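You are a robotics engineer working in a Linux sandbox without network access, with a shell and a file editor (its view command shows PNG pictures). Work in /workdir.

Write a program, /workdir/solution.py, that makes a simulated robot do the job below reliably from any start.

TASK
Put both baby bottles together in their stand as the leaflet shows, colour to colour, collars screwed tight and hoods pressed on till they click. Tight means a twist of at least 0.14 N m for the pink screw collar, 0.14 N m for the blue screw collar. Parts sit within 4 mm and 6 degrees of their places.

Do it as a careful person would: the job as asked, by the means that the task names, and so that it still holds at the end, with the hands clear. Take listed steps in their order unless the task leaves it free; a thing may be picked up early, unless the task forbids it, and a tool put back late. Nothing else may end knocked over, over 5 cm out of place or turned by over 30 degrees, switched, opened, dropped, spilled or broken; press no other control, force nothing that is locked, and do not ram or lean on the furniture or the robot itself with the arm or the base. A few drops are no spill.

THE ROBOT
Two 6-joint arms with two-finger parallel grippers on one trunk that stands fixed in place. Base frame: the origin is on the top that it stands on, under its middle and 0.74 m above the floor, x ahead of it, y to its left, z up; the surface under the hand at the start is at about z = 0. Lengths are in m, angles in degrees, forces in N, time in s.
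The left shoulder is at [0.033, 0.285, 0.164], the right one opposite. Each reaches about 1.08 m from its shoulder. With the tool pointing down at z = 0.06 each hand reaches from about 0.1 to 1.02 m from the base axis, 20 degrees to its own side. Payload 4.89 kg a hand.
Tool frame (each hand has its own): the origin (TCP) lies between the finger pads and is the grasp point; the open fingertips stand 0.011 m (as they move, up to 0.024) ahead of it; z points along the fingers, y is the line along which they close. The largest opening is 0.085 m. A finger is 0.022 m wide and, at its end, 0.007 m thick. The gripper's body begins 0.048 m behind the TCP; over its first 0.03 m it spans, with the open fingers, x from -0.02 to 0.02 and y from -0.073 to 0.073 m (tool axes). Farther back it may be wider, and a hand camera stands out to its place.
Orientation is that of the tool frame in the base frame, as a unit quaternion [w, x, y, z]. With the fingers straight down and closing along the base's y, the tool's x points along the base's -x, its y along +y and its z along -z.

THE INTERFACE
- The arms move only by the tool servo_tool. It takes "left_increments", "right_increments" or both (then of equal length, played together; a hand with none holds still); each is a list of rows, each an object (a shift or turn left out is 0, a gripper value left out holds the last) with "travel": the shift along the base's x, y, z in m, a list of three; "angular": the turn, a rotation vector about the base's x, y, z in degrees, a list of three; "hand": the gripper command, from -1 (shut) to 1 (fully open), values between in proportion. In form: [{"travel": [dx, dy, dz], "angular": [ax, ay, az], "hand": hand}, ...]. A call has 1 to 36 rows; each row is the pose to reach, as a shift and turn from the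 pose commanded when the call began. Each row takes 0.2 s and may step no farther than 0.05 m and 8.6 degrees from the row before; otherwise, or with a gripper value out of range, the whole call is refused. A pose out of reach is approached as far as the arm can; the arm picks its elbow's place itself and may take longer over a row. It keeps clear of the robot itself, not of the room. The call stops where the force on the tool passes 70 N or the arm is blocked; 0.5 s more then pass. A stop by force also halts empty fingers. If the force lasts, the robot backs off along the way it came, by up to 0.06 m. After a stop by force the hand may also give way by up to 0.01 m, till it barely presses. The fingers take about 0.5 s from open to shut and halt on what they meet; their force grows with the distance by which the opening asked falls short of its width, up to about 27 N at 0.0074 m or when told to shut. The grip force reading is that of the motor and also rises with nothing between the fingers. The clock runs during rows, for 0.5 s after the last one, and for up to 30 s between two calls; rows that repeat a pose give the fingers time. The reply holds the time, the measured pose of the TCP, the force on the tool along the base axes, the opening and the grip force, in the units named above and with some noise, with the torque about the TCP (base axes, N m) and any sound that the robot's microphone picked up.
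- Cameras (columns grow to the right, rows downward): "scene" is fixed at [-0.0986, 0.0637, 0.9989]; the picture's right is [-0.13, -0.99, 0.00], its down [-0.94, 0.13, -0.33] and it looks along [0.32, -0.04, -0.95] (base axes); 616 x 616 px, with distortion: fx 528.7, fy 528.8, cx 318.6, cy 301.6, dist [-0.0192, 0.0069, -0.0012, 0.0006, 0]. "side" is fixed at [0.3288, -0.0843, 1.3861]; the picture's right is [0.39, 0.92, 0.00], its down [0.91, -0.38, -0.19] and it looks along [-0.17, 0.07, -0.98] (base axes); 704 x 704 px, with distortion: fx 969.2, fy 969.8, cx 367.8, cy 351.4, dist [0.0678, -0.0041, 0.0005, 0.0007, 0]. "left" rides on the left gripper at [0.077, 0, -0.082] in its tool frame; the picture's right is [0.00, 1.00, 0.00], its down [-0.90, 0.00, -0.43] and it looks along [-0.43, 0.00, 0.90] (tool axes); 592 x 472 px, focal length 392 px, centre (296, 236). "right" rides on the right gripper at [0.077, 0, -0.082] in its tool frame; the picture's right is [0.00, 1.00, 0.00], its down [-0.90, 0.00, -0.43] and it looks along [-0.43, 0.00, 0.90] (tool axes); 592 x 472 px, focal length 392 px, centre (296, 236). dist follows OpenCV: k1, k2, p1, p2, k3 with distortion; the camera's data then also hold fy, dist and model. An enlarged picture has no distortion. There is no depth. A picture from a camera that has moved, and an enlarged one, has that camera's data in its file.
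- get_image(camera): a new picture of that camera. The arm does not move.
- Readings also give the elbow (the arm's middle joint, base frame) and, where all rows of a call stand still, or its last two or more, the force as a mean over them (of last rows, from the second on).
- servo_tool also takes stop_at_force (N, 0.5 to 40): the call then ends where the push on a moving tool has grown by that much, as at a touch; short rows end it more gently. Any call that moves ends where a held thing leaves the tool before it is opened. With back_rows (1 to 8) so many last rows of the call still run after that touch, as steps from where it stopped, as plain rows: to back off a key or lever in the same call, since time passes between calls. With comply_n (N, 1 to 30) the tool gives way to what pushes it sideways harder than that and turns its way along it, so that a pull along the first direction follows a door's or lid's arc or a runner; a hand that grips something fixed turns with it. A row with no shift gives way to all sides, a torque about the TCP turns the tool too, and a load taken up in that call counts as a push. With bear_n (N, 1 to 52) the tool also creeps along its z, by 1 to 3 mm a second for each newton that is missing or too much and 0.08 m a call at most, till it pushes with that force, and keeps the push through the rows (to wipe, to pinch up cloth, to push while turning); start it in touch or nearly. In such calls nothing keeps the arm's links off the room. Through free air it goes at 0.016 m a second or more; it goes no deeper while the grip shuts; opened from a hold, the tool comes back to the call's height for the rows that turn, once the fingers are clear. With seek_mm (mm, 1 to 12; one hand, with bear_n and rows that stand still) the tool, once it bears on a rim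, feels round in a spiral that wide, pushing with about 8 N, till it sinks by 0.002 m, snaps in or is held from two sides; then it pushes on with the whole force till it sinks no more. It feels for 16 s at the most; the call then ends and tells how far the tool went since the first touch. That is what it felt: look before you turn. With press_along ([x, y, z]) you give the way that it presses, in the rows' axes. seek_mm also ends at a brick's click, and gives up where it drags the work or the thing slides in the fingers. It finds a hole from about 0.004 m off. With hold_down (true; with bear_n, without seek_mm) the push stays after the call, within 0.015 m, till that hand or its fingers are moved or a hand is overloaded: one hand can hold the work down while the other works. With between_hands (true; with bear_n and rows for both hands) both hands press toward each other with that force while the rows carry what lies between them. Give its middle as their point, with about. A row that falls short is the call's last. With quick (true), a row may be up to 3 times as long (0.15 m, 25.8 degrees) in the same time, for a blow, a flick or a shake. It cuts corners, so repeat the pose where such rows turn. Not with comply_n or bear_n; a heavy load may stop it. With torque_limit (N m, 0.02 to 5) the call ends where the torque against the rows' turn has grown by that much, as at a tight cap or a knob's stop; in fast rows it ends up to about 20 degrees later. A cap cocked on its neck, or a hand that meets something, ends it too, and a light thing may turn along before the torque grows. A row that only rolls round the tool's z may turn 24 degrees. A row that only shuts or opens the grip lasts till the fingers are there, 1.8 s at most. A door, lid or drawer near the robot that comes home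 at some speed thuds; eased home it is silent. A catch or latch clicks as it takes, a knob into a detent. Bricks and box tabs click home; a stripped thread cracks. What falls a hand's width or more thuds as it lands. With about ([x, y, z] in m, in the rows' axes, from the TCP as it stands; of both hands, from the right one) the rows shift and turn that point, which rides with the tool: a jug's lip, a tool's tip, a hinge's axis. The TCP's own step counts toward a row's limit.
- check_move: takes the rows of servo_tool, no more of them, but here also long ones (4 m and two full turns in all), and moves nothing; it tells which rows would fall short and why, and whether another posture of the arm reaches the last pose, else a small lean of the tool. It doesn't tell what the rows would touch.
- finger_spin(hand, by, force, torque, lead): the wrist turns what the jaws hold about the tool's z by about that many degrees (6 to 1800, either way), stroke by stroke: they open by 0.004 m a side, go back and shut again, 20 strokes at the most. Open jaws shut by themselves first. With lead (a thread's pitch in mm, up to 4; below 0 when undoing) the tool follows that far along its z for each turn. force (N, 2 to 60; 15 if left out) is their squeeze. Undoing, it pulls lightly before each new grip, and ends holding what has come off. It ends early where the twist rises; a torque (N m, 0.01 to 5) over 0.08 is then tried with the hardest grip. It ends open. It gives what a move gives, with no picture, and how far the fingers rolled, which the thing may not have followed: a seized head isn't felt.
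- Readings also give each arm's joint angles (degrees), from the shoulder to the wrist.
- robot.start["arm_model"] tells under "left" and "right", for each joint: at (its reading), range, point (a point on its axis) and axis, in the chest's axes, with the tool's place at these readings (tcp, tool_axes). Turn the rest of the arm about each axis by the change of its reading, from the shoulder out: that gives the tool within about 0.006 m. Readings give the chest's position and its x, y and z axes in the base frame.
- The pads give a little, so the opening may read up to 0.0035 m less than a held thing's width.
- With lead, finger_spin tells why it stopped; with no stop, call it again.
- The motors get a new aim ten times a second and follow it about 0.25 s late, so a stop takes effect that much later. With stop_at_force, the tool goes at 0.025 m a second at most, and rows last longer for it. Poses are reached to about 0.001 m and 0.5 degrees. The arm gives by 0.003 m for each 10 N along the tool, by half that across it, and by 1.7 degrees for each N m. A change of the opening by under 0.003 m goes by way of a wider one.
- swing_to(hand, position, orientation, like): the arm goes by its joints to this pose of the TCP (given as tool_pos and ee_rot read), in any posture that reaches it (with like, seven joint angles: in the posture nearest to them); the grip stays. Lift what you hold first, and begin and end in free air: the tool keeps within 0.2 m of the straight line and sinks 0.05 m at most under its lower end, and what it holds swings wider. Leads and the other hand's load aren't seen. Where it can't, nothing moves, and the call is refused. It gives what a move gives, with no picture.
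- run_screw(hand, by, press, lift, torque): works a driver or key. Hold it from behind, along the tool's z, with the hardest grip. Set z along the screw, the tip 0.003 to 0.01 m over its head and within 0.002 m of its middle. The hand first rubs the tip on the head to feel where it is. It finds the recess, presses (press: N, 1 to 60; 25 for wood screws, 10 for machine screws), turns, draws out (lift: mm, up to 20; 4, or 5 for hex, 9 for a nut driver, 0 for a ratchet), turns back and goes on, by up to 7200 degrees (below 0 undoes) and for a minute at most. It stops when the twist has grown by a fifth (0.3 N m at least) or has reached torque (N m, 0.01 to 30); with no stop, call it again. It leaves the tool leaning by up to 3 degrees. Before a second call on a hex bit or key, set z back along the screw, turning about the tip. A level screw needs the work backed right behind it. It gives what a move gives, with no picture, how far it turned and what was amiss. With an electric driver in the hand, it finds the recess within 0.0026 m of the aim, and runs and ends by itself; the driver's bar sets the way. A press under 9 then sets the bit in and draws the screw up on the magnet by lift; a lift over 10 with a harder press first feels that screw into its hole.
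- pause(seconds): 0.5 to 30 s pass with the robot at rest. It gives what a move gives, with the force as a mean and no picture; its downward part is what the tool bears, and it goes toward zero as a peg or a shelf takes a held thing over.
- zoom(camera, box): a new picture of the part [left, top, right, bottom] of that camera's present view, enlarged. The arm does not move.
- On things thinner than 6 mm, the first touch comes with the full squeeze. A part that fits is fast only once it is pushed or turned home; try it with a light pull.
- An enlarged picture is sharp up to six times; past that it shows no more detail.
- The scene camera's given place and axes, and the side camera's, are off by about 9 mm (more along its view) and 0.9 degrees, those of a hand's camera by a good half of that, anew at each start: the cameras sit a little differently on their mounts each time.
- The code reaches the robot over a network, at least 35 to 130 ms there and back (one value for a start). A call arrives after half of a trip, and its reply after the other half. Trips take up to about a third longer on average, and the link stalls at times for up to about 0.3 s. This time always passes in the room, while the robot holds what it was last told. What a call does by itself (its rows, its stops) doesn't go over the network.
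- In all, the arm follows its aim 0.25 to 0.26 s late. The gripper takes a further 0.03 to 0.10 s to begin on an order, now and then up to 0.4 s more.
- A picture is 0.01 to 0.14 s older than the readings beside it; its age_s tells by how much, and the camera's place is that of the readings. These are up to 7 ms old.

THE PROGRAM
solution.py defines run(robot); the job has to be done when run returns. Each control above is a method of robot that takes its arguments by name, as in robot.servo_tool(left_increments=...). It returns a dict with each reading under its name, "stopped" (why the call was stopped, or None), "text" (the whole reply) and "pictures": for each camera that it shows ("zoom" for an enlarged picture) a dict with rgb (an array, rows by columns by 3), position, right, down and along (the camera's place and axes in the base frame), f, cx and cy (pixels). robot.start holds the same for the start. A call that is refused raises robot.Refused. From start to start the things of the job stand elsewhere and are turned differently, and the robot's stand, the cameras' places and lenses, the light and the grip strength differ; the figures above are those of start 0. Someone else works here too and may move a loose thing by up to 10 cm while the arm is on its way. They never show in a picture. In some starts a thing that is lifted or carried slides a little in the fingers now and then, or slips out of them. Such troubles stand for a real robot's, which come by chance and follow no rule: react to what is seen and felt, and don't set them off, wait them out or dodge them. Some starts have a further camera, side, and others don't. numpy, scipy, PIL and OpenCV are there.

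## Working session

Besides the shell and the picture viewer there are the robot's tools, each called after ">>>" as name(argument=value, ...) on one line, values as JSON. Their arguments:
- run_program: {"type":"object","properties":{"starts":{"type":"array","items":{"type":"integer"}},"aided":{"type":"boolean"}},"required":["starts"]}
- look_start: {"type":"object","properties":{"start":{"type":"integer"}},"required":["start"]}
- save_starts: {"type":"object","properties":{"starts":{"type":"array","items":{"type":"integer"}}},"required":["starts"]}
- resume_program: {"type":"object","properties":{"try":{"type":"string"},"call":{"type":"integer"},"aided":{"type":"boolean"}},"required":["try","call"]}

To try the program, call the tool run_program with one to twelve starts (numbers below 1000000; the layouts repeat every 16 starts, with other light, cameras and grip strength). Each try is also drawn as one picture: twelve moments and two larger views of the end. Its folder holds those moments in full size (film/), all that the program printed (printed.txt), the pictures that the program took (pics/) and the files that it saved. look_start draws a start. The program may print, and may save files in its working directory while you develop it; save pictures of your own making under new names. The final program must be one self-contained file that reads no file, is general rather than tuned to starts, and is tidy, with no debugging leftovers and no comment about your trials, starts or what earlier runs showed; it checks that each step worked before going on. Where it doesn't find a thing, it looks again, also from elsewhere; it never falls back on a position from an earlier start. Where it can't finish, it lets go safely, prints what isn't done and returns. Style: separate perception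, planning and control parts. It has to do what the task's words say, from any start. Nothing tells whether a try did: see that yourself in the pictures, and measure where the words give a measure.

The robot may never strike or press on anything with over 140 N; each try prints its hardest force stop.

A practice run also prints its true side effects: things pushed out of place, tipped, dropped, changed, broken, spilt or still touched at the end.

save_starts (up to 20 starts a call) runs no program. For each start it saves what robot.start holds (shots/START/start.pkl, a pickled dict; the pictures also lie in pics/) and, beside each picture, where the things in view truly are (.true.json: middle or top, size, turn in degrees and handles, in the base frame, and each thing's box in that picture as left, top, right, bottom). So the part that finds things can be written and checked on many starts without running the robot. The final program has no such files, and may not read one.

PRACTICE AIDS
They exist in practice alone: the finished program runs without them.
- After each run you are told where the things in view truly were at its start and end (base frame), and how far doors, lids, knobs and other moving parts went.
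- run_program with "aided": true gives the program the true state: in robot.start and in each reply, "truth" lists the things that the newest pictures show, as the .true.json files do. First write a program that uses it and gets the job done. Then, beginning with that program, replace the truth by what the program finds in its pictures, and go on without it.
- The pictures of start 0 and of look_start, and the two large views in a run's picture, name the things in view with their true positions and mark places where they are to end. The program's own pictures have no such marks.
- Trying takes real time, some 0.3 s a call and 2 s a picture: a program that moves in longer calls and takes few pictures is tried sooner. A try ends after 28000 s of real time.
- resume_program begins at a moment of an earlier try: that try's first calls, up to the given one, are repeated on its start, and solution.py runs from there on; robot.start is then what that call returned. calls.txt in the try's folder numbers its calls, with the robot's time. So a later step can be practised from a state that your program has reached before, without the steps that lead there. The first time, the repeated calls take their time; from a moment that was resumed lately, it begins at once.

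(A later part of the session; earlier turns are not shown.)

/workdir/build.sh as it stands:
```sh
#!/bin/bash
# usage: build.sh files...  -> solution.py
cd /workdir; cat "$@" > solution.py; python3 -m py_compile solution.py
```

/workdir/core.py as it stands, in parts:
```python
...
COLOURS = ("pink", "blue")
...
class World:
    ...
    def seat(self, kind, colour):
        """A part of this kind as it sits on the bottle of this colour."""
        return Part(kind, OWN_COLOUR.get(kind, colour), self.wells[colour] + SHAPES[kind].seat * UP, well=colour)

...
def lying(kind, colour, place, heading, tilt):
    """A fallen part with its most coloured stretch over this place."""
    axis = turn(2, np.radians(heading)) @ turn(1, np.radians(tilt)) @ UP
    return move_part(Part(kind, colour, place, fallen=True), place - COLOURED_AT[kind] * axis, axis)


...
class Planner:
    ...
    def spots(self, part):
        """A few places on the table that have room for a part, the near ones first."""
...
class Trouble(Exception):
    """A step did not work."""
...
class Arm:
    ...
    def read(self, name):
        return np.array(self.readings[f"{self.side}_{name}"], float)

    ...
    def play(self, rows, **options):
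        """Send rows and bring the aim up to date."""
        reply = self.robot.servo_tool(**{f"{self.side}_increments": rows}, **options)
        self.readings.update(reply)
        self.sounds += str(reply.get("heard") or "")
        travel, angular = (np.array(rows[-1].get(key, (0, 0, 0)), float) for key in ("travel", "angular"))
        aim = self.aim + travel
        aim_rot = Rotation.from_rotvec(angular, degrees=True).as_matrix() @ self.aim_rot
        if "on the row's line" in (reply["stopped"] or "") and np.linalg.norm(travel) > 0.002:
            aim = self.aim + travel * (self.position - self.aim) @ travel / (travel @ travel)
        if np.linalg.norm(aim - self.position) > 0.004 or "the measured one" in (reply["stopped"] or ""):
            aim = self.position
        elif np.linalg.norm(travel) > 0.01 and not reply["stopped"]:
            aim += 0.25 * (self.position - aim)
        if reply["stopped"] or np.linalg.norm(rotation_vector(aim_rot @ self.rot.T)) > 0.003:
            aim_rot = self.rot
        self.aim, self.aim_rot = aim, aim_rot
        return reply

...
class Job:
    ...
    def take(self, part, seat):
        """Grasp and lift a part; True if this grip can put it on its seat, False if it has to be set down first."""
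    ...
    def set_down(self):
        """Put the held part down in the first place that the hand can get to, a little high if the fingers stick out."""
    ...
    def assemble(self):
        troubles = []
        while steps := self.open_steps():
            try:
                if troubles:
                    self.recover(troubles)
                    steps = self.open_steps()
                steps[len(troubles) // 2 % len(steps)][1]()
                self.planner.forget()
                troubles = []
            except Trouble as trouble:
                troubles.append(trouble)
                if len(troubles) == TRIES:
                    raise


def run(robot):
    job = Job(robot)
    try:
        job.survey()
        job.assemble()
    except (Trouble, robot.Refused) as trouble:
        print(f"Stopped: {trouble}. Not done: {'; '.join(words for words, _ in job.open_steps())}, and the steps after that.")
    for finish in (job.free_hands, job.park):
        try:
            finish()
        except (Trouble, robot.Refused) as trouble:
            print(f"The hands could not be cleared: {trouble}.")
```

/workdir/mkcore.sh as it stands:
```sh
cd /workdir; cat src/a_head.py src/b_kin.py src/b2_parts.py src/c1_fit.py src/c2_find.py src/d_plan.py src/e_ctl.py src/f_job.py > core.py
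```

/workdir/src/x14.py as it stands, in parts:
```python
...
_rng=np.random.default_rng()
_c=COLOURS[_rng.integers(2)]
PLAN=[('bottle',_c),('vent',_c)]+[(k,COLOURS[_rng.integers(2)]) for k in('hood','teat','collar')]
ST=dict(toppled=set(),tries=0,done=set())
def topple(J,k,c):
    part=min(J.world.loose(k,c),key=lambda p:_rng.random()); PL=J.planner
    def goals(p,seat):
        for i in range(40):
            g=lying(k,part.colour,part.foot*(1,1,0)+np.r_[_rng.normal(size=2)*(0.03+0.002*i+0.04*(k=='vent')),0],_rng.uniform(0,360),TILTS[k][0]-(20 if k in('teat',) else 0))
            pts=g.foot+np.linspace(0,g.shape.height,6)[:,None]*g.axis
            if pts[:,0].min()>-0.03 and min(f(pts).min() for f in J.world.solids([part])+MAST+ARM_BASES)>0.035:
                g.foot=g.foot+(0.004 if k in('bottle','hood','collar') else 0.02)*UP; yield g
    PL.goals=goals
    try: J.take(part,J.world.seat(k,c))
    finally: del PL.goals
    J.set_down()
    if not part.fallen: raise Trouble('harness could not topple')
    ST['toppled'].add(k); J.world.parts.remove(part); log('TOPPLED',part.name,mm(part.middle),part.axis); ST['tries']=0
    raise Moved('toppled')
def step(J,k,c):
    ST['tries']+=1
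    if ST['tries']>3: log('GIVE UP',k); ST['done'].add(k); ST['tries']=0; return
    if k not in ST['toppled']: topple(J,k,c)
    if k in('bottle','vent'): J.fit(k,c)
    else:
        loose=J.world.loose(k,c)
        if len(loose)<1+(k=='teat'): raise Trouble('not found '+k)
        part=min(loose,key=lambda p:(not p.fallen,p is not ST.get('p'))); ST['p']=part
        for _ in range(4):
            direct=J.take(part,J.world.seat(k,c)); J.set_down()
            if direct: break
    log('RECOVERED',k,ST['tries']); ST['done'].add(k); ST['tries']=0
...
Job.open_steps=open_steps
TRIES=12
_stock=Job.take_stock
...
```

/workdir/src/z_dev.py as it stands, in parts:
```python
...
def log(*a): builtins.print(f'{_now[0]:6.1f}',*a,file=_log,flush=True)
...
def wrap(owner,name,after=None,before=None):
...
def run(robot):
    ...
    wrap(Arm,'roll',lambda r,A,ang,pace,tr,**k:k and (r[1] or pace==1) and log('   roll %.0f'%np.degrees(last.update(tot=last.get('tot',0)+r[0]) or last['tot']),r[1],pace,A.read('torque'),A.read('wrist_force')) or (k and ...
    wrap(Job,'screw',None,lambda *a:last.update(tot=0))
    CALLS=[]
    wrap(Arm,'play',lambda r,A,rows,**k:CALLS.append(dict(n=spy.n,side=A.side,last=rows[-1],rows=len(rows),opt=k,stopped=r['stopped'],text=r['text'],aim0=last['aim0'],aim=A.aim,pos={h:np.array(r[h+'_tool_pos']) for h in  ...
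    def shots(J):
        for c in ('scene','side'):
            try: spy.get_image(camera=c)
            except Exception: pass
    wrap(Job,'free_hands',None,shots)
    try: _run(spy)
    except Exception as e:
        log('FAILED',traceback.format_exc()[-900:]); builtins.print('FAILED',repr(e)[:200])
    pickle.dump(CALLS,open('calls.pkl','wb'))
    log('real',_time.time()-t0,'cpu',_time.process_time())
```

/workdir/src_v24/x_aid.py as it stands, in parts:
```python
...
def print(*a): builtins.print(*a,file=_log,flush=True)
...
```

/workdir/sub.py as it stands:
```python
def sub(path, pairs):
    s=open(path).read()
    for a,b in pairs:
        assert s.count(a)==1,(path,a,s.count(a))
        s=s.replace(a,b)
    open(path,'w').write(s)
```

```bash
cd /workdir; python3 - <<'E'
from sub import sub
sub('src/x14.py',[
('''PLAN=[('bottle',_c),('vent',_c)]+[(k,COLOURS[_rng.integers(2)]) for k in('hood','teat','collar')]
''','''PLAN=[[('bottle',_c),('vent',_c)],[('collar',_c),('teat',_c)],[('collar',_c),('hood',_c)]][_rng.integers(3)]
FLIP={'collar':True,'hood':_rng.random()<0.4}
'''),
('''    ST['toppled'].add(k); J.world.parts.remove(part); log('TOPPLED\'''','''    ST['toppled'].add(k)
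    if FLIP.get(k):
        PL.goals=lambda p,seat:[lying(k,p.colour,s,0,180) for s in PL.spots(p)]
        try: J.take(part,J.world.seat(k,c))
        finally: del PL.goals
        J.set_down()
    J.world.parts.remove(part); log('TOPPLED\''''),
("TRIES=12","TRIES=8"),
("if ST['tries']>3:","if ST['tries']>2:"),
])
E
./build.sh core.py src/z_dev.py src/x14.py; cat src/x14.py | sed -n 1,30p
```

```text
# practice harness: lay each kind on its side, forget it, and let the job recover it
_rng=np.random.default_rng()
_c=COLOURS[_rng.integers(2)]
PLAN=[[('bottle',_c),('vent',_c)],[('collar',_c),('teat',_c)],[('collar',_c),('hood',_c)]][_rng.integers(3)]
FLIP={'collar':True,'hood':_rng.random()<0.4}
ST=dict(toppled=set(),tries=0,done=set())
def topple(J,k,c):
    part=min(J.world.loose(k,c),key=lambda p:_rng.random()); PL=J.planner
    def goals(p,seat):
        for i in range(40):
            g=lying(k,part.colour,part.foot*(1,1,0)+np.r_[_rng.normal(size=2)*(0.03+0.002*i+0.04*(k=='vent')),0],_rng.uniform(0,360),TILTS[k][0]-(20 if k in('teat',) else 0))
            pts=g.foot+np.linspace(0,g.shape.height,6)[:,None]*g.axis
            if pts[:,0].min()>-0.03 and min(f(pts).min() for f in J.world.solids([part])+MAST+ARM_BASES)>0.035:
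                g.foot=g.foot+(0.004 if k in('bottle','hood','collar') else 0.02)*UP; yield g
    PL.goals=goals
    try: J.take(part,J.world.seat(k,c))
    finally: del PL.goals
    J.set_down()
    if not part.fallen: raise Trouble('harness could not topple')
    ST['toppled'].add(k)
    if FLIP.get(k):
        PL.goals=lambda p,seat:[lying(k,p.colour,s,0,180) for s in PL.spots(p)]
        try: J.take(part,J.world.seat(k,c))
        finally: del PL.goals
        J.set_down()
    J.world.parts.remove(part); log('TOPPLED',part.name,mm(part.middle),part.axis); ST['tries']=0
    raise Moved('toppled')
def step(J,k,c):
    ST['tries']+=1
```

>>> run_program(starts=[16,17,18,19,20,21,22,23,24,25,26,27], aided=true)

```text
start 16: the program ran to its end; ended at 509 s after 215 calls; force stops 0; side effects: none; picture: runs/032_start16/film.png
truly, at the start (base frame, m): bottle stand middle [0.138, -0.039, 0.018], turned -92.0 degrees; pink baby bottle middle [0.231, -0.214, 0.061], turned -66.0 degrees; green vent tube middle [0.267, 0.249, 0.058], turned -98.0 degrees; bottle teat middle [0.009, 0.212, 0.024], turned -121.0 degrees; blue baby bottle middle [0.259, 0.091, 0.061], turned -78.0 degrees; green vent tube middle [0.256, 0.174, 0.058], turned -98.0 degrees; bottle teat middle [0.085, 0.199, 0.024], turned -88.0 degrees; pink screw collar middle [0.1, 0.121, 0.013], turned -85.0 degrees; pink bottle hood middle [0.113, -0.205, 0.026], turned -116.0 degrees; blue screw collar middle [0.006, -0.166, 0.013], turned -107.0 degrees; blue bottle hood middle [0.329, -0.222, 0.026], turned -83.0 degrees; leaflet middle [0.439, 0.058, 0.133], turned -84.0 degrees; draining rack middle [0.261, 0.212, 0.039], turned -98.0 degrees
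truly, at the end (base frame, m): bottle stand middle [0.138, -0.039, 0.018], turned -92.0 degrees; pink baby bottle middle [0.231, -0.214, 0.061], turned -66.0 degrees; green vent tube middle [0.267, 0.249, 0.058], turned -98.0 degrees; bottle teat middle [0.009, 0.212, 0.024], turned -121.0 degrees; blue baby bottle middle [0.259, 0.091, 0.061], turned -78.0 degrees; green vent tube middle [0.256, 0.174, 0.058], turned -98.0 degrees; bottle teat middle [0.085, 0.199, 0.024], turned -88.0 degrees; pink screw collar middle [0.1, 0.121, 0.013], turned -85.0 degrees; pink bottle hood middle [0.113, -0.205, 0.026], turned -116.0 degrees; blue screw collar middle [0.261, 0.401, 0.013], turned 95.0 degrees; blue bottle hood middle [0.344, -0.237, 0.026], turned -96.0 degrees; draining rack middle [0.261, 0.212, 0.039], turned -98.0 degrees; leaflet middle [0.439, 0.058, 0.133], turned -84.0 degrees

start 17: the program ran to its end; ended at 439 s after 169 calls; force stops 0; side effects: none; picture: runs/032_start17/film.png
truly, at the start (base frame, m): bottle stand middle [0.158, -0.066, 0.018], turned -119.0 degrees; pink baby bottle middle [0.238, -0.247, 0.061], turned -64.0 degrees; green vent tube middle [0.298, 0.287, 0.058], turned -78.0 degrees; bottle teat middle [0.079, 0.304, 0.024], turned -76.0 degrees; blue baby bottle middle [0.2, 0.15, 0.061], turned -61.0 degrees; green vent tube middle [0.313, 0.212, 0.058], turned -78.0 degrees; bottle teat middle [0.151, 0.278, 0.024], turned -66.0 degrees; pink screw collar middle [0.106, 0.176, 0.013], turned -78.0 degrees; pink bottle hood middle [0.041, -0.246, 0.026], turned -80.0 degrees; blue screw collar middle [0.006, -0.125, 0.013], turned -117.0 degrees; blue bottle hood middle [0.211, -0.372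, 0.026], turned -114.0 degrees; leaflet middle [0.438, -0.068, 0.133], turned -79.0 degrees; draining rack middle [0.305, 0.249, 0.039], turned -78.0 degrees
truly, at the end (base frame, m): bottle stand middle [0.158, -0.066, 0.018], turned -119.0 degrees; pink baby bottle middle [0.238, -0.247, 0.061], turned -64.0 degrees; green vent tube middle [0.298, 0.287, 0.058], turned -78.0 degrees; bottle teat middle [0.079, 0.304, 0.024], turned -76.0 degrees; blue baby bottle middle [0.2, 0.15, 0.061], turned -61.0 degrees; green vent tube middle [0.313, 0.212, 0.058], turned -78.0 degrees; bottle teat middle [0.151, 0.278, 0.024], turned -66.0 degrees; pink screw collar middle [0.106, 0.176, 0.013], turned -78.0 degrees; pink bottle hood middle [0.041, -0.246, 0.026], turned -80.0 degrees; blue screw collar middle [0.059, -0.148, 0.028], turned -34.0 degrees; blue bottle hood middle [0.259, -0.401, 0.026], turned -74.0 degrees; draining rack middle [0.305, 0.249, 0.039], turned -78.0 degrees; leaflet middle [0.438, -0.068, 0.133], turned -79.0 degrees

start 18: the program ran to its end; ended at 409 s after 170 calls; force stops 0; side effects: none; picture: runs/032_start18/film.png
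truly, at the start (base frame, m): bottle stand middle [0.157, -0.064, 0.018], turned -82.0 degrees; pink baby bottle middle [0.28, -0.186, 0.061], turned -111.0 degrees; green vent tube middle [0.304, 0.304, 0.058], turned -87.0 degrees; bottle teat middle [0.061, 0.227, 0.024], turned -127.0 degrees; blue baby bottle middle [0.219, 0.139, 0.061], turned -102.0 degrees; green vent tube middle [0.308, 0.228, 0.058], turned -87.0 degrees; bottle teat middle [0.208, 0.26, 0.024], turned -120.0 degrees; pink screw collar middle [0.035, 0.146, 0.013], turned -80.0 degrees; pink bottle hood middle [0.143, -0.233, 0.026], turned -96.0 degrees; blue screw collar middle [0.031, -0.165, 0.013], turned -122.0 degrees; blue bottle hood middle [0.172, -0.317, 0.026], turned -59.0 degrees; leaflet middle [0.453, -0.047, 0.133], turned -92.0 degrees; draining rack middle [0.306, 0.266, 0.039], turned -87.0 degrees
truly, at the end (base frame, m): bottle stand middle [0.157, -0.064, 0.018], turned -82.0 degrees; pink baby bottle middle [0.28, -0.186, 0.061], turned -111.0 degrees; green vent tube middle [0.304, 0.304, 0.058], turned -87.0 degrees; bottle teat middle [0.061, 0.227, 0.024], turned -127.0 degrees; blue baby bottle middle [0.219, 0.139, 0.061], turned -102.0 degrees; green vent tube middle [0.308, 0.228, 0.058], turned -87.0 degrees; bottle teat middle [0.208, 0.26, 0.024], turned -120.0 degrees; pink screw collar middle [0.106, 0.117, 0.013], turned -117.0 degrees; pink bottle hood middle [0.307, -0.374, 0.026], turned 168.0 degrees; blue screw collar middle [0.031, -0.165, 0.013], turned -122.0 degrees; blue bottle hood middle [0.172, -0.317, 0.026], turned -59.0 degrees; draining rack middle [0.306, 0.266, 0.039], turned -87.0 degrees

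start 19: the program ran to its end; ended at 441 s after 172 calls; force stops 0; side effects: none; picture: runs/032_start19/film.png
truly, at the start (base frame, m): bottle stand middle [0.19, -0.054, 0.018], turned -104.0 degrees; pink baby bottle middle [0.29, -0.265, 0.061], turned -93.0 degrees; green vent tube middle [0.231, 0.318, 0.058], turned -78.0 degrees; bottle teat middle [0.006, 0.288, 0.024], turned -111.0 degrees; blue baby bottle middle [0.138, 0.156, 0.061], turned -95.0 degrees; green vent tube middle [0.247, 0.243, 0.058], turned -78.0 degrees; bottle teat middle [0.11, 0.253, 0.024], turned -63.0 degrees; pink screw collar middle [0.003, 0.107, 0.013], turned -77.0 degrees; pink bottle hood middle [0.156, -0.228, 0.026], turned -120.0 degrees; blue screw collar middle [0.022, -0.104, 0.013], turned -57.0 degrees; blue bottle hood middle [0.22, -0.394, 0.026], turned -123.0 degrees; leaflet middle [0.469, -0.161, 0.133], turned -99.0 degrees; draining rack middle [0.239, 0.281, 0.039], turned -78.0 degrees
truly, at the end (base frame, m): bottle stand middle [0.19, -0.054, 0.018], turned -104.0 degrees; pink baby bottle middle [0.29, -0.265, 0.061], turned -93.0 degrees; green vent tube middle [0.231, 0.318, 0.058], turned -78.0 degrees; bottle teat middle [0.006, 0.288, 0.024], turned -111.0 degrees; blue baby bottle middle [0.138, 0.156, 0.061], turned -95.0 degrees; green vent tube middle [0.247, 0.243, 0.058], turned -78.0 degrees; bottle teat middle [0.11, 0.253, 0.024], turned -63.0 degrees; pink screw collar middle [0.054, 0.199, 0.013], turned 124.0 degrees; pink bottle hood middle [0.135, -0.255, 0.026], turned 57.0 degrees; blue screw collar middle [0.022, -0.104, 0.013], turned -57.0 degrees; blue bottle hood middle [0.22, -0.394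, 0.026], turned -123.0 degrees; leaflet middle [0.469, -0.161, 0.133], turned -99.0 degrees; draining rack middle [0.239, 0.281, 0.039], turned -78.0 degrees

start 20: the program ran to its end; ended at 256 s after 85 calls; force stops 0; side effects: none; picture: runs/032_start20/film.png
truly, at the start (base frame, m): bottle stand middle [0.165, -0.005, 0.018], turned -103.0 degrees; pink baby bottle middle [0.174, -0.209, 0.061], turned -52.0 degrees; green vent tube middle [0.244, 0.323, 0.058], turned -66.0 degrees; bottle teat middle [0.034, 0.301, 0.024], turned -123.0 degrees; blue baby bottle middle [0.149, 0.177, 0.061], turned -99.0 degrees; green vent tube middle [0.275, 0.254, 0.058], turned -66.0 degrees; bottle teat middle [0.15, 0.309, 0.024], turned -108.0 degrees; pink screw collar middle [0.031, 0.158, 0.013], turned -97.0 degrees; pink bottle hood middle [0.172, -0.332, 0.026], turned -72.0 degrees; blue screw collar middle [0.061, -0.259, 0.013], turned -116.0 degrees; blue bottle hood middle [0.296, -0.31, 0.026], turned -93.0 degrees; leaflet middle [0.474, -0.153, 0.133], turned -84.0 degrees; draining rack middle [0.26, 0.288, 0.039], turned -66.0 degrees
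truly, at the end (base frame, m): bottle stand middle [0.165, -0.005, 0.018], turned -103.0 degrees; pink baby bottle middle [0.174, -0.209, 0.061], turned -52.0 degrees; green vent tube middle [0.244, 0.323, 0.058], turned -66.0 degrees; bottle teat middle [0.034, 0.301, 0.024], turned -123.0 degrees; blue baby bottle middle [0.149, 0.177, 0.061], turned -99.0 degrees; green vent tube middle [0.275, 0.254, 0.058], turned -66.0 degrees; bottle teat middle [0.15, 0.309, 0.024], turned -108.0 degrees; pink screw collar middle [0.031, 0.158, 0.013], turned -97.0 degrees; pink bottle hood middle [0.172, -0.332, 0.026], turned -72.0 degrees; blue screw collar middle [0.061, -0.259, 0.013], turned -116.0 degrees; blue bottle hood middle [0.296, -0.31, 0.026], turned -93.0 degrees; leaflet middle [0.474, -0.153, 0.133], turned -84.0 degrees; draining rack middle [0.26, 0.288, 0.039], turned -66.0 degrees

start 21: the program ran to its end; ended at 231 s after 93 calls; force stops 0; side effects: none; picture: runs/032_start21/film.png
truly, at the start (base frame, m): bottle stand middle [0.191, -0.016, 0.018], turned -87.0 degrees; pink baby bottle middle [0.218, -0.186, 0.061], turned -82.0 degrees; green vent tube middle [0.267, 0.253, 0.058], turned -96.0 degrees; bottle teat middle [0.123, 0.244, 0.024], turned -95.0 degrees; blue baby bottle middle [0.075, 0.128, 0.061], turned -66.0 degrees; green vent tube middle [0.259, 0.178, 0.058], turned -96.0 degrees; bottle teat middle [0.17, 0.319, 0.024], turned -92.0 degrees; pink screw collar middle [-0.013, 0.191, 0.013], turned -82.0 degrees; pink bottle hood middle [0.085, -0.222, 0.026], turned -62.0 degrees; blue screw collar middle [0.064, -0.127, 0.013], turned -99.0 degrees; blue bottle hood middle [0.253,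 -0.289, 0.026], turned -70.0 degrees; leaflet middle [0.446, 0.034, 0.133], turned -92.0 degrees; draining rack middle [0.263, 0.215, 0.039], turned -96.0 degrees
truly, at the end (base frame, m): bottle stand middle [0.191, -0.016, 0.018], turned -87.0 degrees; pink baby bottle middle [0.218, -0.186, 0.061], turned -82.0 degrees; green vent tube middle [0.267, 0.253, 0.058], turned -96.0 degrees; bottle teat middle [0.123, 0.244, 0.024], turned -95.0 degrees; blue baby bottle middle [0.082, 0.14, 0.061], turned 15.0 degrees; green vent tube middle [0.259, 0.178, 0.058], turned -96.0 degrees; bottle teat middle [0.17, 0.319, 0.024], turned -92.0 degrees; pink screw collar middle [-0.013, 0.191, 0.013], turned -82.0 degrees; pink bottle hood middle [0.085, -0.222, 0.026], turned -62.0 degrees; blue screw collar middle [0.064, -0.127, 0.013], turned -99.0 degrees; blue bottle hood middle [0.253, -0.289, 0.026], turned -70.0 degrees; draining rack middle [0.263, 0.215, 0.039], turned -96.0 degrees

start 22: the program ran to its end; ended at 486 s after 209 calls; force stops 0; side effects: none; picture: runs/032_start22/film.png
truly, at the start (base frame, m): bottle stand middle [0.178, -0.058, 0.018], turned -99.0 degrees; pink baby bottle middle [0.353, -0.211, 0.061], turned -103.0 degrees; green vent tube middle [0.303, 0.207, 0.058], turned -78.0 degrees; bottle teat middle [-0.005, 0.266, 0.024], turned -61.0 degrees; blue baby bottle middle [0.186, 0.184, 0.061], turned -129.0 degrees; green vent tube middle [0.318, 0.132, 0.058], turned -78.0 degrees; bottle teat middle [0.21, 0.276, 0.024], turned -105.0 degrees; pink screw collar middle [0.055, 0.099, 0.013], turned -111.0 degrees; pink bottle hood middle [0.098, -0.257, 0.026], turned -107.0 degrees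; blue screw collar middle [0.031, -0.098, 0.013], turned -101.0 degrees; blue bottle hood middle [0.248, -0.281, 0.026], turned -63.0 degrees; leaflet middle [0.478, 0.085, 0.133], turned -90.0 degrees; draining rack middle [0.311, 0.17, 0.039], turned -78.0 degrees
truly, at the end (base frame, m): bottle stand middle [0.178, -0.058, 0.018], turned -99.0 degrees; pink baby bottle middle [0.353, -0.211, 0.061], turned -103.0 degrees; green vent tube middle [0.168, -0.114, 0.106], turned -157.0 degrees; bottle teat middle [-0.005, 0.266, 0.024], turned -61.0 degrees; blue baby bottle middle [0.169, -0.115, 0.071], turned 76.0 degrees; green vent tube middle [0.318, 0.132, 0.058], turned -78.0 degrees; bottle teat middle [0.21, 0.276, 0.024], turned -105.0 degrees; pink screw collar middle [0.055, 0.099, 0.013], turned -111.0 degrees; pink bottle hood middle [0.098, -0.257, 0.026], turned -107.0 degrees; blue screw collar middle [0.031, -0.098, 0.013], turned -101.0 degrees; blue bottle hood middle [0.248, -0.281, 0.026], turned -63.0 degrees; draining rack middle [0.311, 0.17, 0.039], turned -78.0 degrees; leaflet middle [0.479, 0.085, 0.133], turned -90.0 degrees

start 23: the program ran to its end; ended at 446 s after 170 calls; force stops 0; side effects: none; picture: runs/032_start23/film.png
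truly, at the start (base frame, m): bottle stand middle [0.153, -0.065, 0.018], turned -64.0 degrees; pink baby bottle middle [0.212, -0.239, 0.061], turned -118.0 degrees; green vent tube middle [0.228, 0.338, 0.058], turned -79.0 degrees; bottle teat middle [-0.008, 0.267, 0.024], turned -89.0 degrees; blue baby bottle middle [0.235, 0.142, 0.061], turned -68.0 degrees; green vent tube middle [0.243, 0.263, 0.058], turned -79.0 degrees; bottle teat middle [0.074, 0.208, 0.024], turned -68.0 degrees; pink screw collar middle [-0.007, 0.177, 0.013], turned -115.0 degrees; pink bottle hood middle [0.07, -0.242, 0.026], turned -110.0 degrees; blue screw collar middle [-0.006, -0.132, 0.013], turned -103.0 degrees; blue bottle hood middle [0.229, -0.366, 0.026], turned -112.0 degrees; leaflet middle [0.405, -0.076, 0.133], turned -90.0 degrees; draining rack middle [0.235, 0.3, 0.039], turned -79.0 degrees
truly, at the end (base frame, m): bottle stand middle [0.153, -0.065, 0.018], turned -64.0 degrees; pink baby bottle middle [0.212, -0.239, 0.061], turned -118.0 degrees; green vent tube middle [0.228, 0.338, 0.058], turned -79.0 degrees; bottle teat middle [-0.008, 0.267, 0.024], turned -89.0 degrees; blue baby bottle middle [0.235, 0.142, 0.061], turned -68.0 degrees; green vent tube middle [0.243, 0.263, 0.058], turned -79.0 degrees; bottle teat middle [0.074, 0.208, 0.024], turned -68.0 degrees; pink screw collar middle [-0.007, 0.177, 0.013], turned -115.0 degrees; pink bottle hood middle [0.07, -0.242, 0.026], turned -110.0 degrees; blue screw collar middle [-0.017, -0.083, 0.028], turned -83.0 degrees; blue bottle hood middle [0.235, -0.399, 0.026], turned 51.0 degrees; draining rack middle [0.235, 0.3, 0.039], turned -79.0 degrees; leaflet middle [0.405, -0.076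, 0.133], turned -90.0 degrees

start 24: the program ran to its end; ended at 353 s after 162 calls; force stops 0; side effects: none; picture: runs/032_start24/film.png
truly, at the start (base frame, m): bottle stand middle [0.201, -0.061, 0.018], turned -90.0 degrees; pink baby bottle middle [0.266, -0.248, 0.061], turned -95.0 degrees; green vent tube middle [0.276, 0.181, 0.058], turned -70.0 degrees; bottle teat middle [-0.016, 0.268, 0.024], turned -66.0 degrees; blue baby bottle middle [0.098, 0.079, 0.061], turned -111.0 degrees; green vent tube middle [0.302, 0.109, 0.058], turned -70.0 degrees; bottle teat middle [0.164, 0.302, 0.024], turned -76.0 degrees; pink screw collar middle [0.118, 0.17, 0.013], turned -95.0 degrees; pink bottle hood middle [0.156, -0.316, 0.026], turned -89.0 degrees; blue screw collar middle [0.019, -0.262, 0.013], turned -84.0 degrees; blue bottle hood middle [0.387, -0.249, 0.026], turned -90.0 degrees; leaflet middle [0.482, 0.054, 0.133], turned -84.0 degrees; draining rack middle [0.289, 0.145, 0.039], turned -70.0 degrees
truly, at the end (base frame, m): bottle stand middle [0.201, -0.061, 0.018], turned -90.0 degrees; pink baby bottle middle [0.201, -0.003, 0.071], turned 176.0 degrees; green vent tube middle [0.276, 0.181, 0.058], turned -70.0 degrees; bottle teat middle [-0.016, 0.268, 0.024], turned -66.0 degrees; blue baby bottle middle [0.098, 0.079, 0.061], turned -111.0 degrees; green vent tube middle [0.201, -0.003, 0.106], turned 11.0 degrees; bottle teat middle [0.164, 0.302, 0.024], turned -76.0 degrees; pink screw collar middle [0.118, 0.17, 0.013], turned -95.0 degrees; pink bottle hood middle [0.156, -0.316, 0.026], turned -89.0 degrees; blue screw collar middle [0.019, -0.262, 0.013], turned -84.0 degrees;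 blue bottle hood middle [0.387, -0.249, 0.026], turned -90.0 degrees; draining rack middle [0.289, 0.145, 0.039], turned -70.0 degrees; leaflet middle [0.482, 0.054, 0.133], turned -84.0 degrees

start 25: the program ran to its end; ended at 638 s after 227 calls; force stops 0; side effects: none; picture: runs/032_start25/film.png
truly, at the start (base frame, m): bottle stand middle [0.121, 0.024, 0.018], turned -91.0 degrees; pink baby bottle middle [0.268, -0.138, 0.061], turned -66.0 degrees; green vent tube middle [0.239, 0.263, 0.058], turned -76.0 degrees; bottle teat middle [0.045, 0.2, 0.024], turned -80.0 degrees; blue baby bottle middle [0.141, 0.196, 0.061], turned -57.0 degrees; green vent tube middle [0.258, 0.19, 0.058], turned -76.0 degrees; bottle teat middle [0.027, 0.27, 0.024], turned -103.0 degrees; pink screw collar middle [-0.054, 0.103, 0.013], turned -121.0 degrees; pink bottle hood middle [0.176, -0.193, 0.026], turned -79.0 degrees; blue screw collar middle [-0.025, -0.128, 0.013], turned -70.0 degrees; blue bottle hood middle [0.34, -0.279, 0.026], turned -74.0 degrees; leaflet middle [0.448, 0.052, 0.133], turned -88.0 degrees; draining rack middle [0.249, 0.227, 0.039], turned -76.0 degrees
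truly, at the end (base frame, m): bottle stand middle [0.121, 0.024, 0.018], turned -91.0 degrees; pink baby bottle middle [0.268, -0.138, 0.061], turned -66.0 degrees; green vent tube middle [0.239, 0.263, 0.058], turned -76.0 degrees; bottle teat middle [0.261, 0.416, 0.024], turned -38.0 degrees; blue baby bottle middle [0.141, 0.196, 0.061], turned -57.0 degrees; green vent tube middle [0.258, 0.19, 0.058], turned -76.0 degrees; bottle teat middle [0.027, 0.27, 0.024], turned -103.0 degrees; pink screw collar middle [-0.054, 0.103, 0.013], turned -121.0 degrees; pink bottle hood middle [0.176, -0.193, 0.026], turned -79.0 degrees; blue screw collar middle [0.249, -0.392, 0.013], turned 86.0 degrees; blue bottle hood middle [0.34, -0.279, 0.026], turned -74.0 degrees; draining rack middle [0.249, 0.227, 0.039], turned -76.0 degrees; leaflet middle [0.448, 0.052, 0.133], turned -88.0 degrees

start 26: the program ran to its end; ended at 571 s after 236 calls; force stops 0; side effects: none; picture: runs/032_start26/film.png
truly, at the start (base frame, m): bottle stand middle [0.141, -0.061, 0.018], turned -108.0 degrees; pink baby bottle middle [0.337, -0.155, 0.061], turned -91.0 degrees; green vent tube middle [0.306, 0.274, 0.058], turned -110.0 degrees; bottle teat middle [0.017, 0.224, 0.024], turned -69.0 degrees; blue baby bottle middle [0.279, 0.06, 0.061], turned -54.0 degrees; green vent tube middle [0.28, 0.203, 0.058], turned -110.0 degrees; bottle teat middle [0.149, 0.214, 0.024], turned -116.0 degrees; pink screw collar middle [0.158, 0.116, 0.013], turned -124.0 degrees; pink bottle hood middle [0.158, -0.237, 0.026], turned -77.0 degrees; blue screw collar middle [0.004, -0.248, 0.013], turned -103.0 degrees; blue bottle hood middle [0.247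, -0.396, 0.026], turned -84.0 degrees; leaflet middle [0.491, -0.032, 0.133], turned -91.0 degrees; draining rack middle [0.293, 0.239, 0.039], turned -110.0 degrees
truly, at the end (base frame, m): bottle stand middle [0.141, -0.061, 0.018], turned -108.0 degrees; pink baby bottle middle [0.337, -0.155, 0.061], turned -91.0 degrees; green vent tube middle [0.306, 0.274, 0.058], turned -110.0 degrees; bottle teat middle [0.017, 0.224, 0.024], turned -69.0 degrees; blue baby bottle middle [0.279, 0.06, 0.061], turned -54.0 degrees; green vent tube middle [0.28, 0.203, 0.058], turned -110.0 degrees; bottle teat middle [0.143, 0.262, 0.024], turned -41.0 degrees; pink screw collar middle [0.158, 0.116, 0.013], turned -124.0 degrees; pink bottle hood middle [0.158, -0.237, 0.026], turned -77.0 degrees; blue screw collar middle [0.379, -0.361, 0.013], turned 95.0 degrees; blue bottle hood middle [0.247, -0.396, 0.026], turned -84.0 degrees; draining rack middle [0.293, 0.239, 0.039], turned -110.0 degrees

start 27: the program ran to its end; ended at 393 s after 170 calls; force stops 0; side effects: none; picture: runs/032_start27/film.png
truly, at the start (base frame, m): bottle stand middle [0.175, -0.023, 0.018], turned -68.0 degrees; pink baby bottle middle [0.245, -0.248, 0.061], turned -86.0 degrees; green vent tube middle [0.362, 0.25, 0.058], turned -111.0 degrees; bottle teat middle [0.064, 0.265, 0.024], turned -61.0 degrees; blue baby bottle middle [0.205, 0.175, 0.061], turned -123.0 degrees; green vent tube middle [0.335, 0.179, 0.058], turned -111.0 degrees; bottle teat middle [0.238, 0.276, 0.024], turned -70.0 degrees; pink screw collar middle [0.025, 0.169, 0.013], turned -87.0 degrees; pink bottle hood middle [0.17, -0.363, 0.026], turned -87.0 degrees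; blue screw collar middle [0.113, -0.24, 0.013], turned -114.0 degrees; blue bottle hood middle [0.245, -0.336, 0.026], turned -92.0 degrees; leaflet middle [0.412, -0.133, 0.133], turned -92.0 degrees; draining rack middle [0.349, 0.215, 0.039], turned -111.0 degrees
truly, at the end (base frame, m): bottle stand middle [0.175, -0.023, 0.018], turned -68.0 degrees; pink baby bottle middle [0.245, -0.248, 0.061], turned -86.0 degrees; green vent tube middle [0.196, -0.078, 0.106], turned -110.0 degrees; bottle teat middle [0.064, 0.265, 0.024], turned -61.0 degrees; blue baby bottle middle [0.195, -0.077, 0.071], turned 121.0 degrees; green vent tube middle [0.335, 0.179, 0.058], turned -111.0 degrees; bottle teat middle [0.238, 0.276, 0.024], turned -70.0 degrees; pink screw collar middle [0.025, 0.169, 0.013], turned -87.0 degrees; pink bottle hood middle [0.17, -0.363, 0.026], turned -87.0 degrees; blue screw collar middle [0.113, -0.24, 0.013], turned -114.0 degrees; blue bottle hood middle [0.245, -0.336, 0.026], turned -92.0 degrees; draining rack middle [0.349, 0.215, 0.039], turned -111.0 degrees; leaflet middle [0.412, -0.133, 0.133], turned -92.0 degrees
```

```bash
cd /workdir; for s in 16 17 18 19 20 21 22 23 24 25 26 27; do echo "== $s"; grep -E "TOPPLED|RECOVERED|GIVE UP|TROUBLE|FAILED" runs/032_start$s/log.txt | grep -v "toppled$" | cut -c1-120 | uniq -f3 | head -14; done
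```

```text
== 16
 155.2 TOPPLED blue collar [260.  400.   13.2] [ 0.  0. -1.]
 320.0 RECOVERED collar 1
 350.5 TROUBLE 154 harness could not topple
 471.6 GIVE UP hood
== 17
 104.9 TROUBLE 49 no way to grasp the blue collar
 204.3 TROUBLE 80 the blue collar is no longer where it was
 242.1 GIVE UP collar
 301.8 TOPPLED blue hood [ 205.8 -416.2   30.7] [ 0.586  -0.8036 -0.1045]
 432.6 RECOVERED hood 1
== 18
 123.5 TROUBLE 49 the pink collar is no longer where it was
 246.4 RECOVERED collar 2
 281.1 TOPPLED pink hood [ 277.3 -348.6   30.7] [ 0.8413 -0.5303 -0.1045]
 402.9 RECOVERED hood 1
== 19
  91.9 TROUBLE 41 no clear path for the left arm
 101.7 TROUBLE 45 harness could not topple
 194.3 TROUBLE 78 the pink collar slipped out of the fingers
 233.7 GIVE UP collar
 309.6 TOPPLED pink hood [ 174.1 -237.7   30.7] [ 0.1109  0.9883 -0.1045]
 312.9 TROUBLE 121 no clear path for the right arm
 433.9 RECOVERED hood 1
== 20
  82.3 TROUBLE 34 the blue bottle is no longer where it was
 214.3 GIVE UP bottle
== 21
  95.4 TROUBLE 44 harness could not topple
 163.1 TROUBLE 67 the blue bottle is no longer where it was
 193.9 GIVE UP bottle
== 22
 100.1 TOPPLED blue bottle [148.5 182.6  33.1] [-0.9721  0.2344  0.    ]
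 242.6 RECOVERED bottle 1
 275.6 TOPPLED green vent [317.6  29.6  34.8] [0.4788 0.8389 0.2588]
 376.4 TROUBLE 158 the green vent is no longer where it was
 478.9 RECOVERED vent 2
== 23
 105.5 TROUBLE 47 the blue collar is no longer where it was
 188.6 TROUBLE 80 no clear path for the right arm
 226.1 GIVE UP collar
 288.6 TROUBLE 112 harness could not topple
 376.8 TROUBLE 144 the blue hood slipped out of the fingers
 410.0 GIVE UP hood
== 24
  96.8 TOPPLED pink bottle [ 279.1 -256.2   33.1] [ 0.6213 -0.7836  0.    ]
 220.3 RECOVERED bottle 1
 252.6 TOPPLED green vent [339.4 -95.3  34.8] [-0.4989  0.8271  0.2588]
 345.1 RECOVERED vent 1
== 25
 153.8 TOPPLED blue collar [ 240.  -380.    13.2] [ 0.  0. -1.]
 319.7 TROUBLE 119 the blue collar is no longer where it was
 425.0 RECOVERED collar 2
 469.6 TOPPLED yellow teat [ 24.6 192.2  41.5] [-0.9796 -0.2    -0.0175]
 622.3 RECOVERED teat 1
== 26
 185.6 TOPPLED blue collar [ 380.  -360.    13.2] [ 0.  0. -1.]
 407.0 RECOVERED collar 1
 436.0 TOPPLED yellow teat [168.1 227.4  41.5] [-0.9461 -0.3235 -0.0175]
 563.5 RECOVERED teat 1
== 27
 105.2 TOPPLED blue bottle [161.6 188.2  33.1] [-0.8033  0.5956  0.    ]
 245.0 RECOVERED bottle 1
 278.1 TOPPLED green vent [225.6 363.6  34.8] [-0.9005 -0.3493  0.2588]
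 381.7 RECOVERED vent 1
```

```bash
cd /workdir; python3 - <<'E'
from sub import sub
sub('src/e_ctl.py',[
('''        reply = self.robot.servo_tool(**{f"{self.side}_increments": rows}, **options)
''','''        try:
            reply = self.robot.servo_tool(**{f"{self.side}_increments": rows}, **options)
        except self.robot.Refused as refusal:
            raise Trouble(f"the {self.side} arm refused a move: {refusal}") from refusal
''')])
sub('src/f_job.py',[
('''    except (Trouble, robot.Refused) as trouble:
        print(f"Stopped''','''    except Exception as trouble:  # whatever it is, the hands still have to let go
        print(f"Stopped'''),
('''        except (Trouble, robot.Refused) as trouble:
            print(f"The hands''','''        except Trouble as trouble:
            print(f"The hands''')])
sub('src/z_dev.py',[("    wrap(Job,'free_hands',None,shots)\n","""    wrap(Job,'free_hands',None,shots)
    def traced(f):
        def g(*a,**k):
            try: return f(*a,**k)
            except Trouble: raise
            except Exception: log('FAILED',traceback.format_exc()[-900:]); raise
        return g
    Job.assemble=traced(Job.assemble); Job.survey=traced(Job.survey)
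""")])
E
sh mkcore.sh; cat > unused.py <<'E'
import ast,re,collections
s=open('core.py').read(); t=ast.parse(s); cnt=collections.Counter(re.findall(r'[A-Za-z_]\w*',s))
names=set()
for n in ast.walk(t):
    if isinstance(n,(ast.FunctionDef,ast.ClassDef)): names.add(n.name)
    if isinstance(n,ast.Name) and isinstance(n.ctx,ast.Store): names.add(n.id)
    if isinstance(n,ast.Attribute) and isinstance(n.ctx,ast.Store): names.add(n.attr)
    if isinstance(n,ast.alias): names.add(n.asname or n.name)
print([n for n in names if cnt[n]<2])
for f in ast.walk(t):
    if isinstance(f,ast.FunctionDef):
        st={n.id for n in ast.walk(f) if isinstance(n,ast.Name) and isinstance(n.ctx,ast.Store)}|{a.arg for a in f.args.args}
        ld={n.id for n in ast.walk(f) if isinstance(n,ast.Name) and isinstance(n.ctx,ast.Load)}
        if st-ld-{'_','self','cls'}: print(f.name,st-ld-{'_','self'})
print(len(s.split('\n')),max(map(len,s.split('\n'))))
E
python3 unused.py; cp core.py solution.py; cp core.py sol_v33.py; rm -rf src_v33; cp -r src src_v33
```

```text
['run']
1854 137
```

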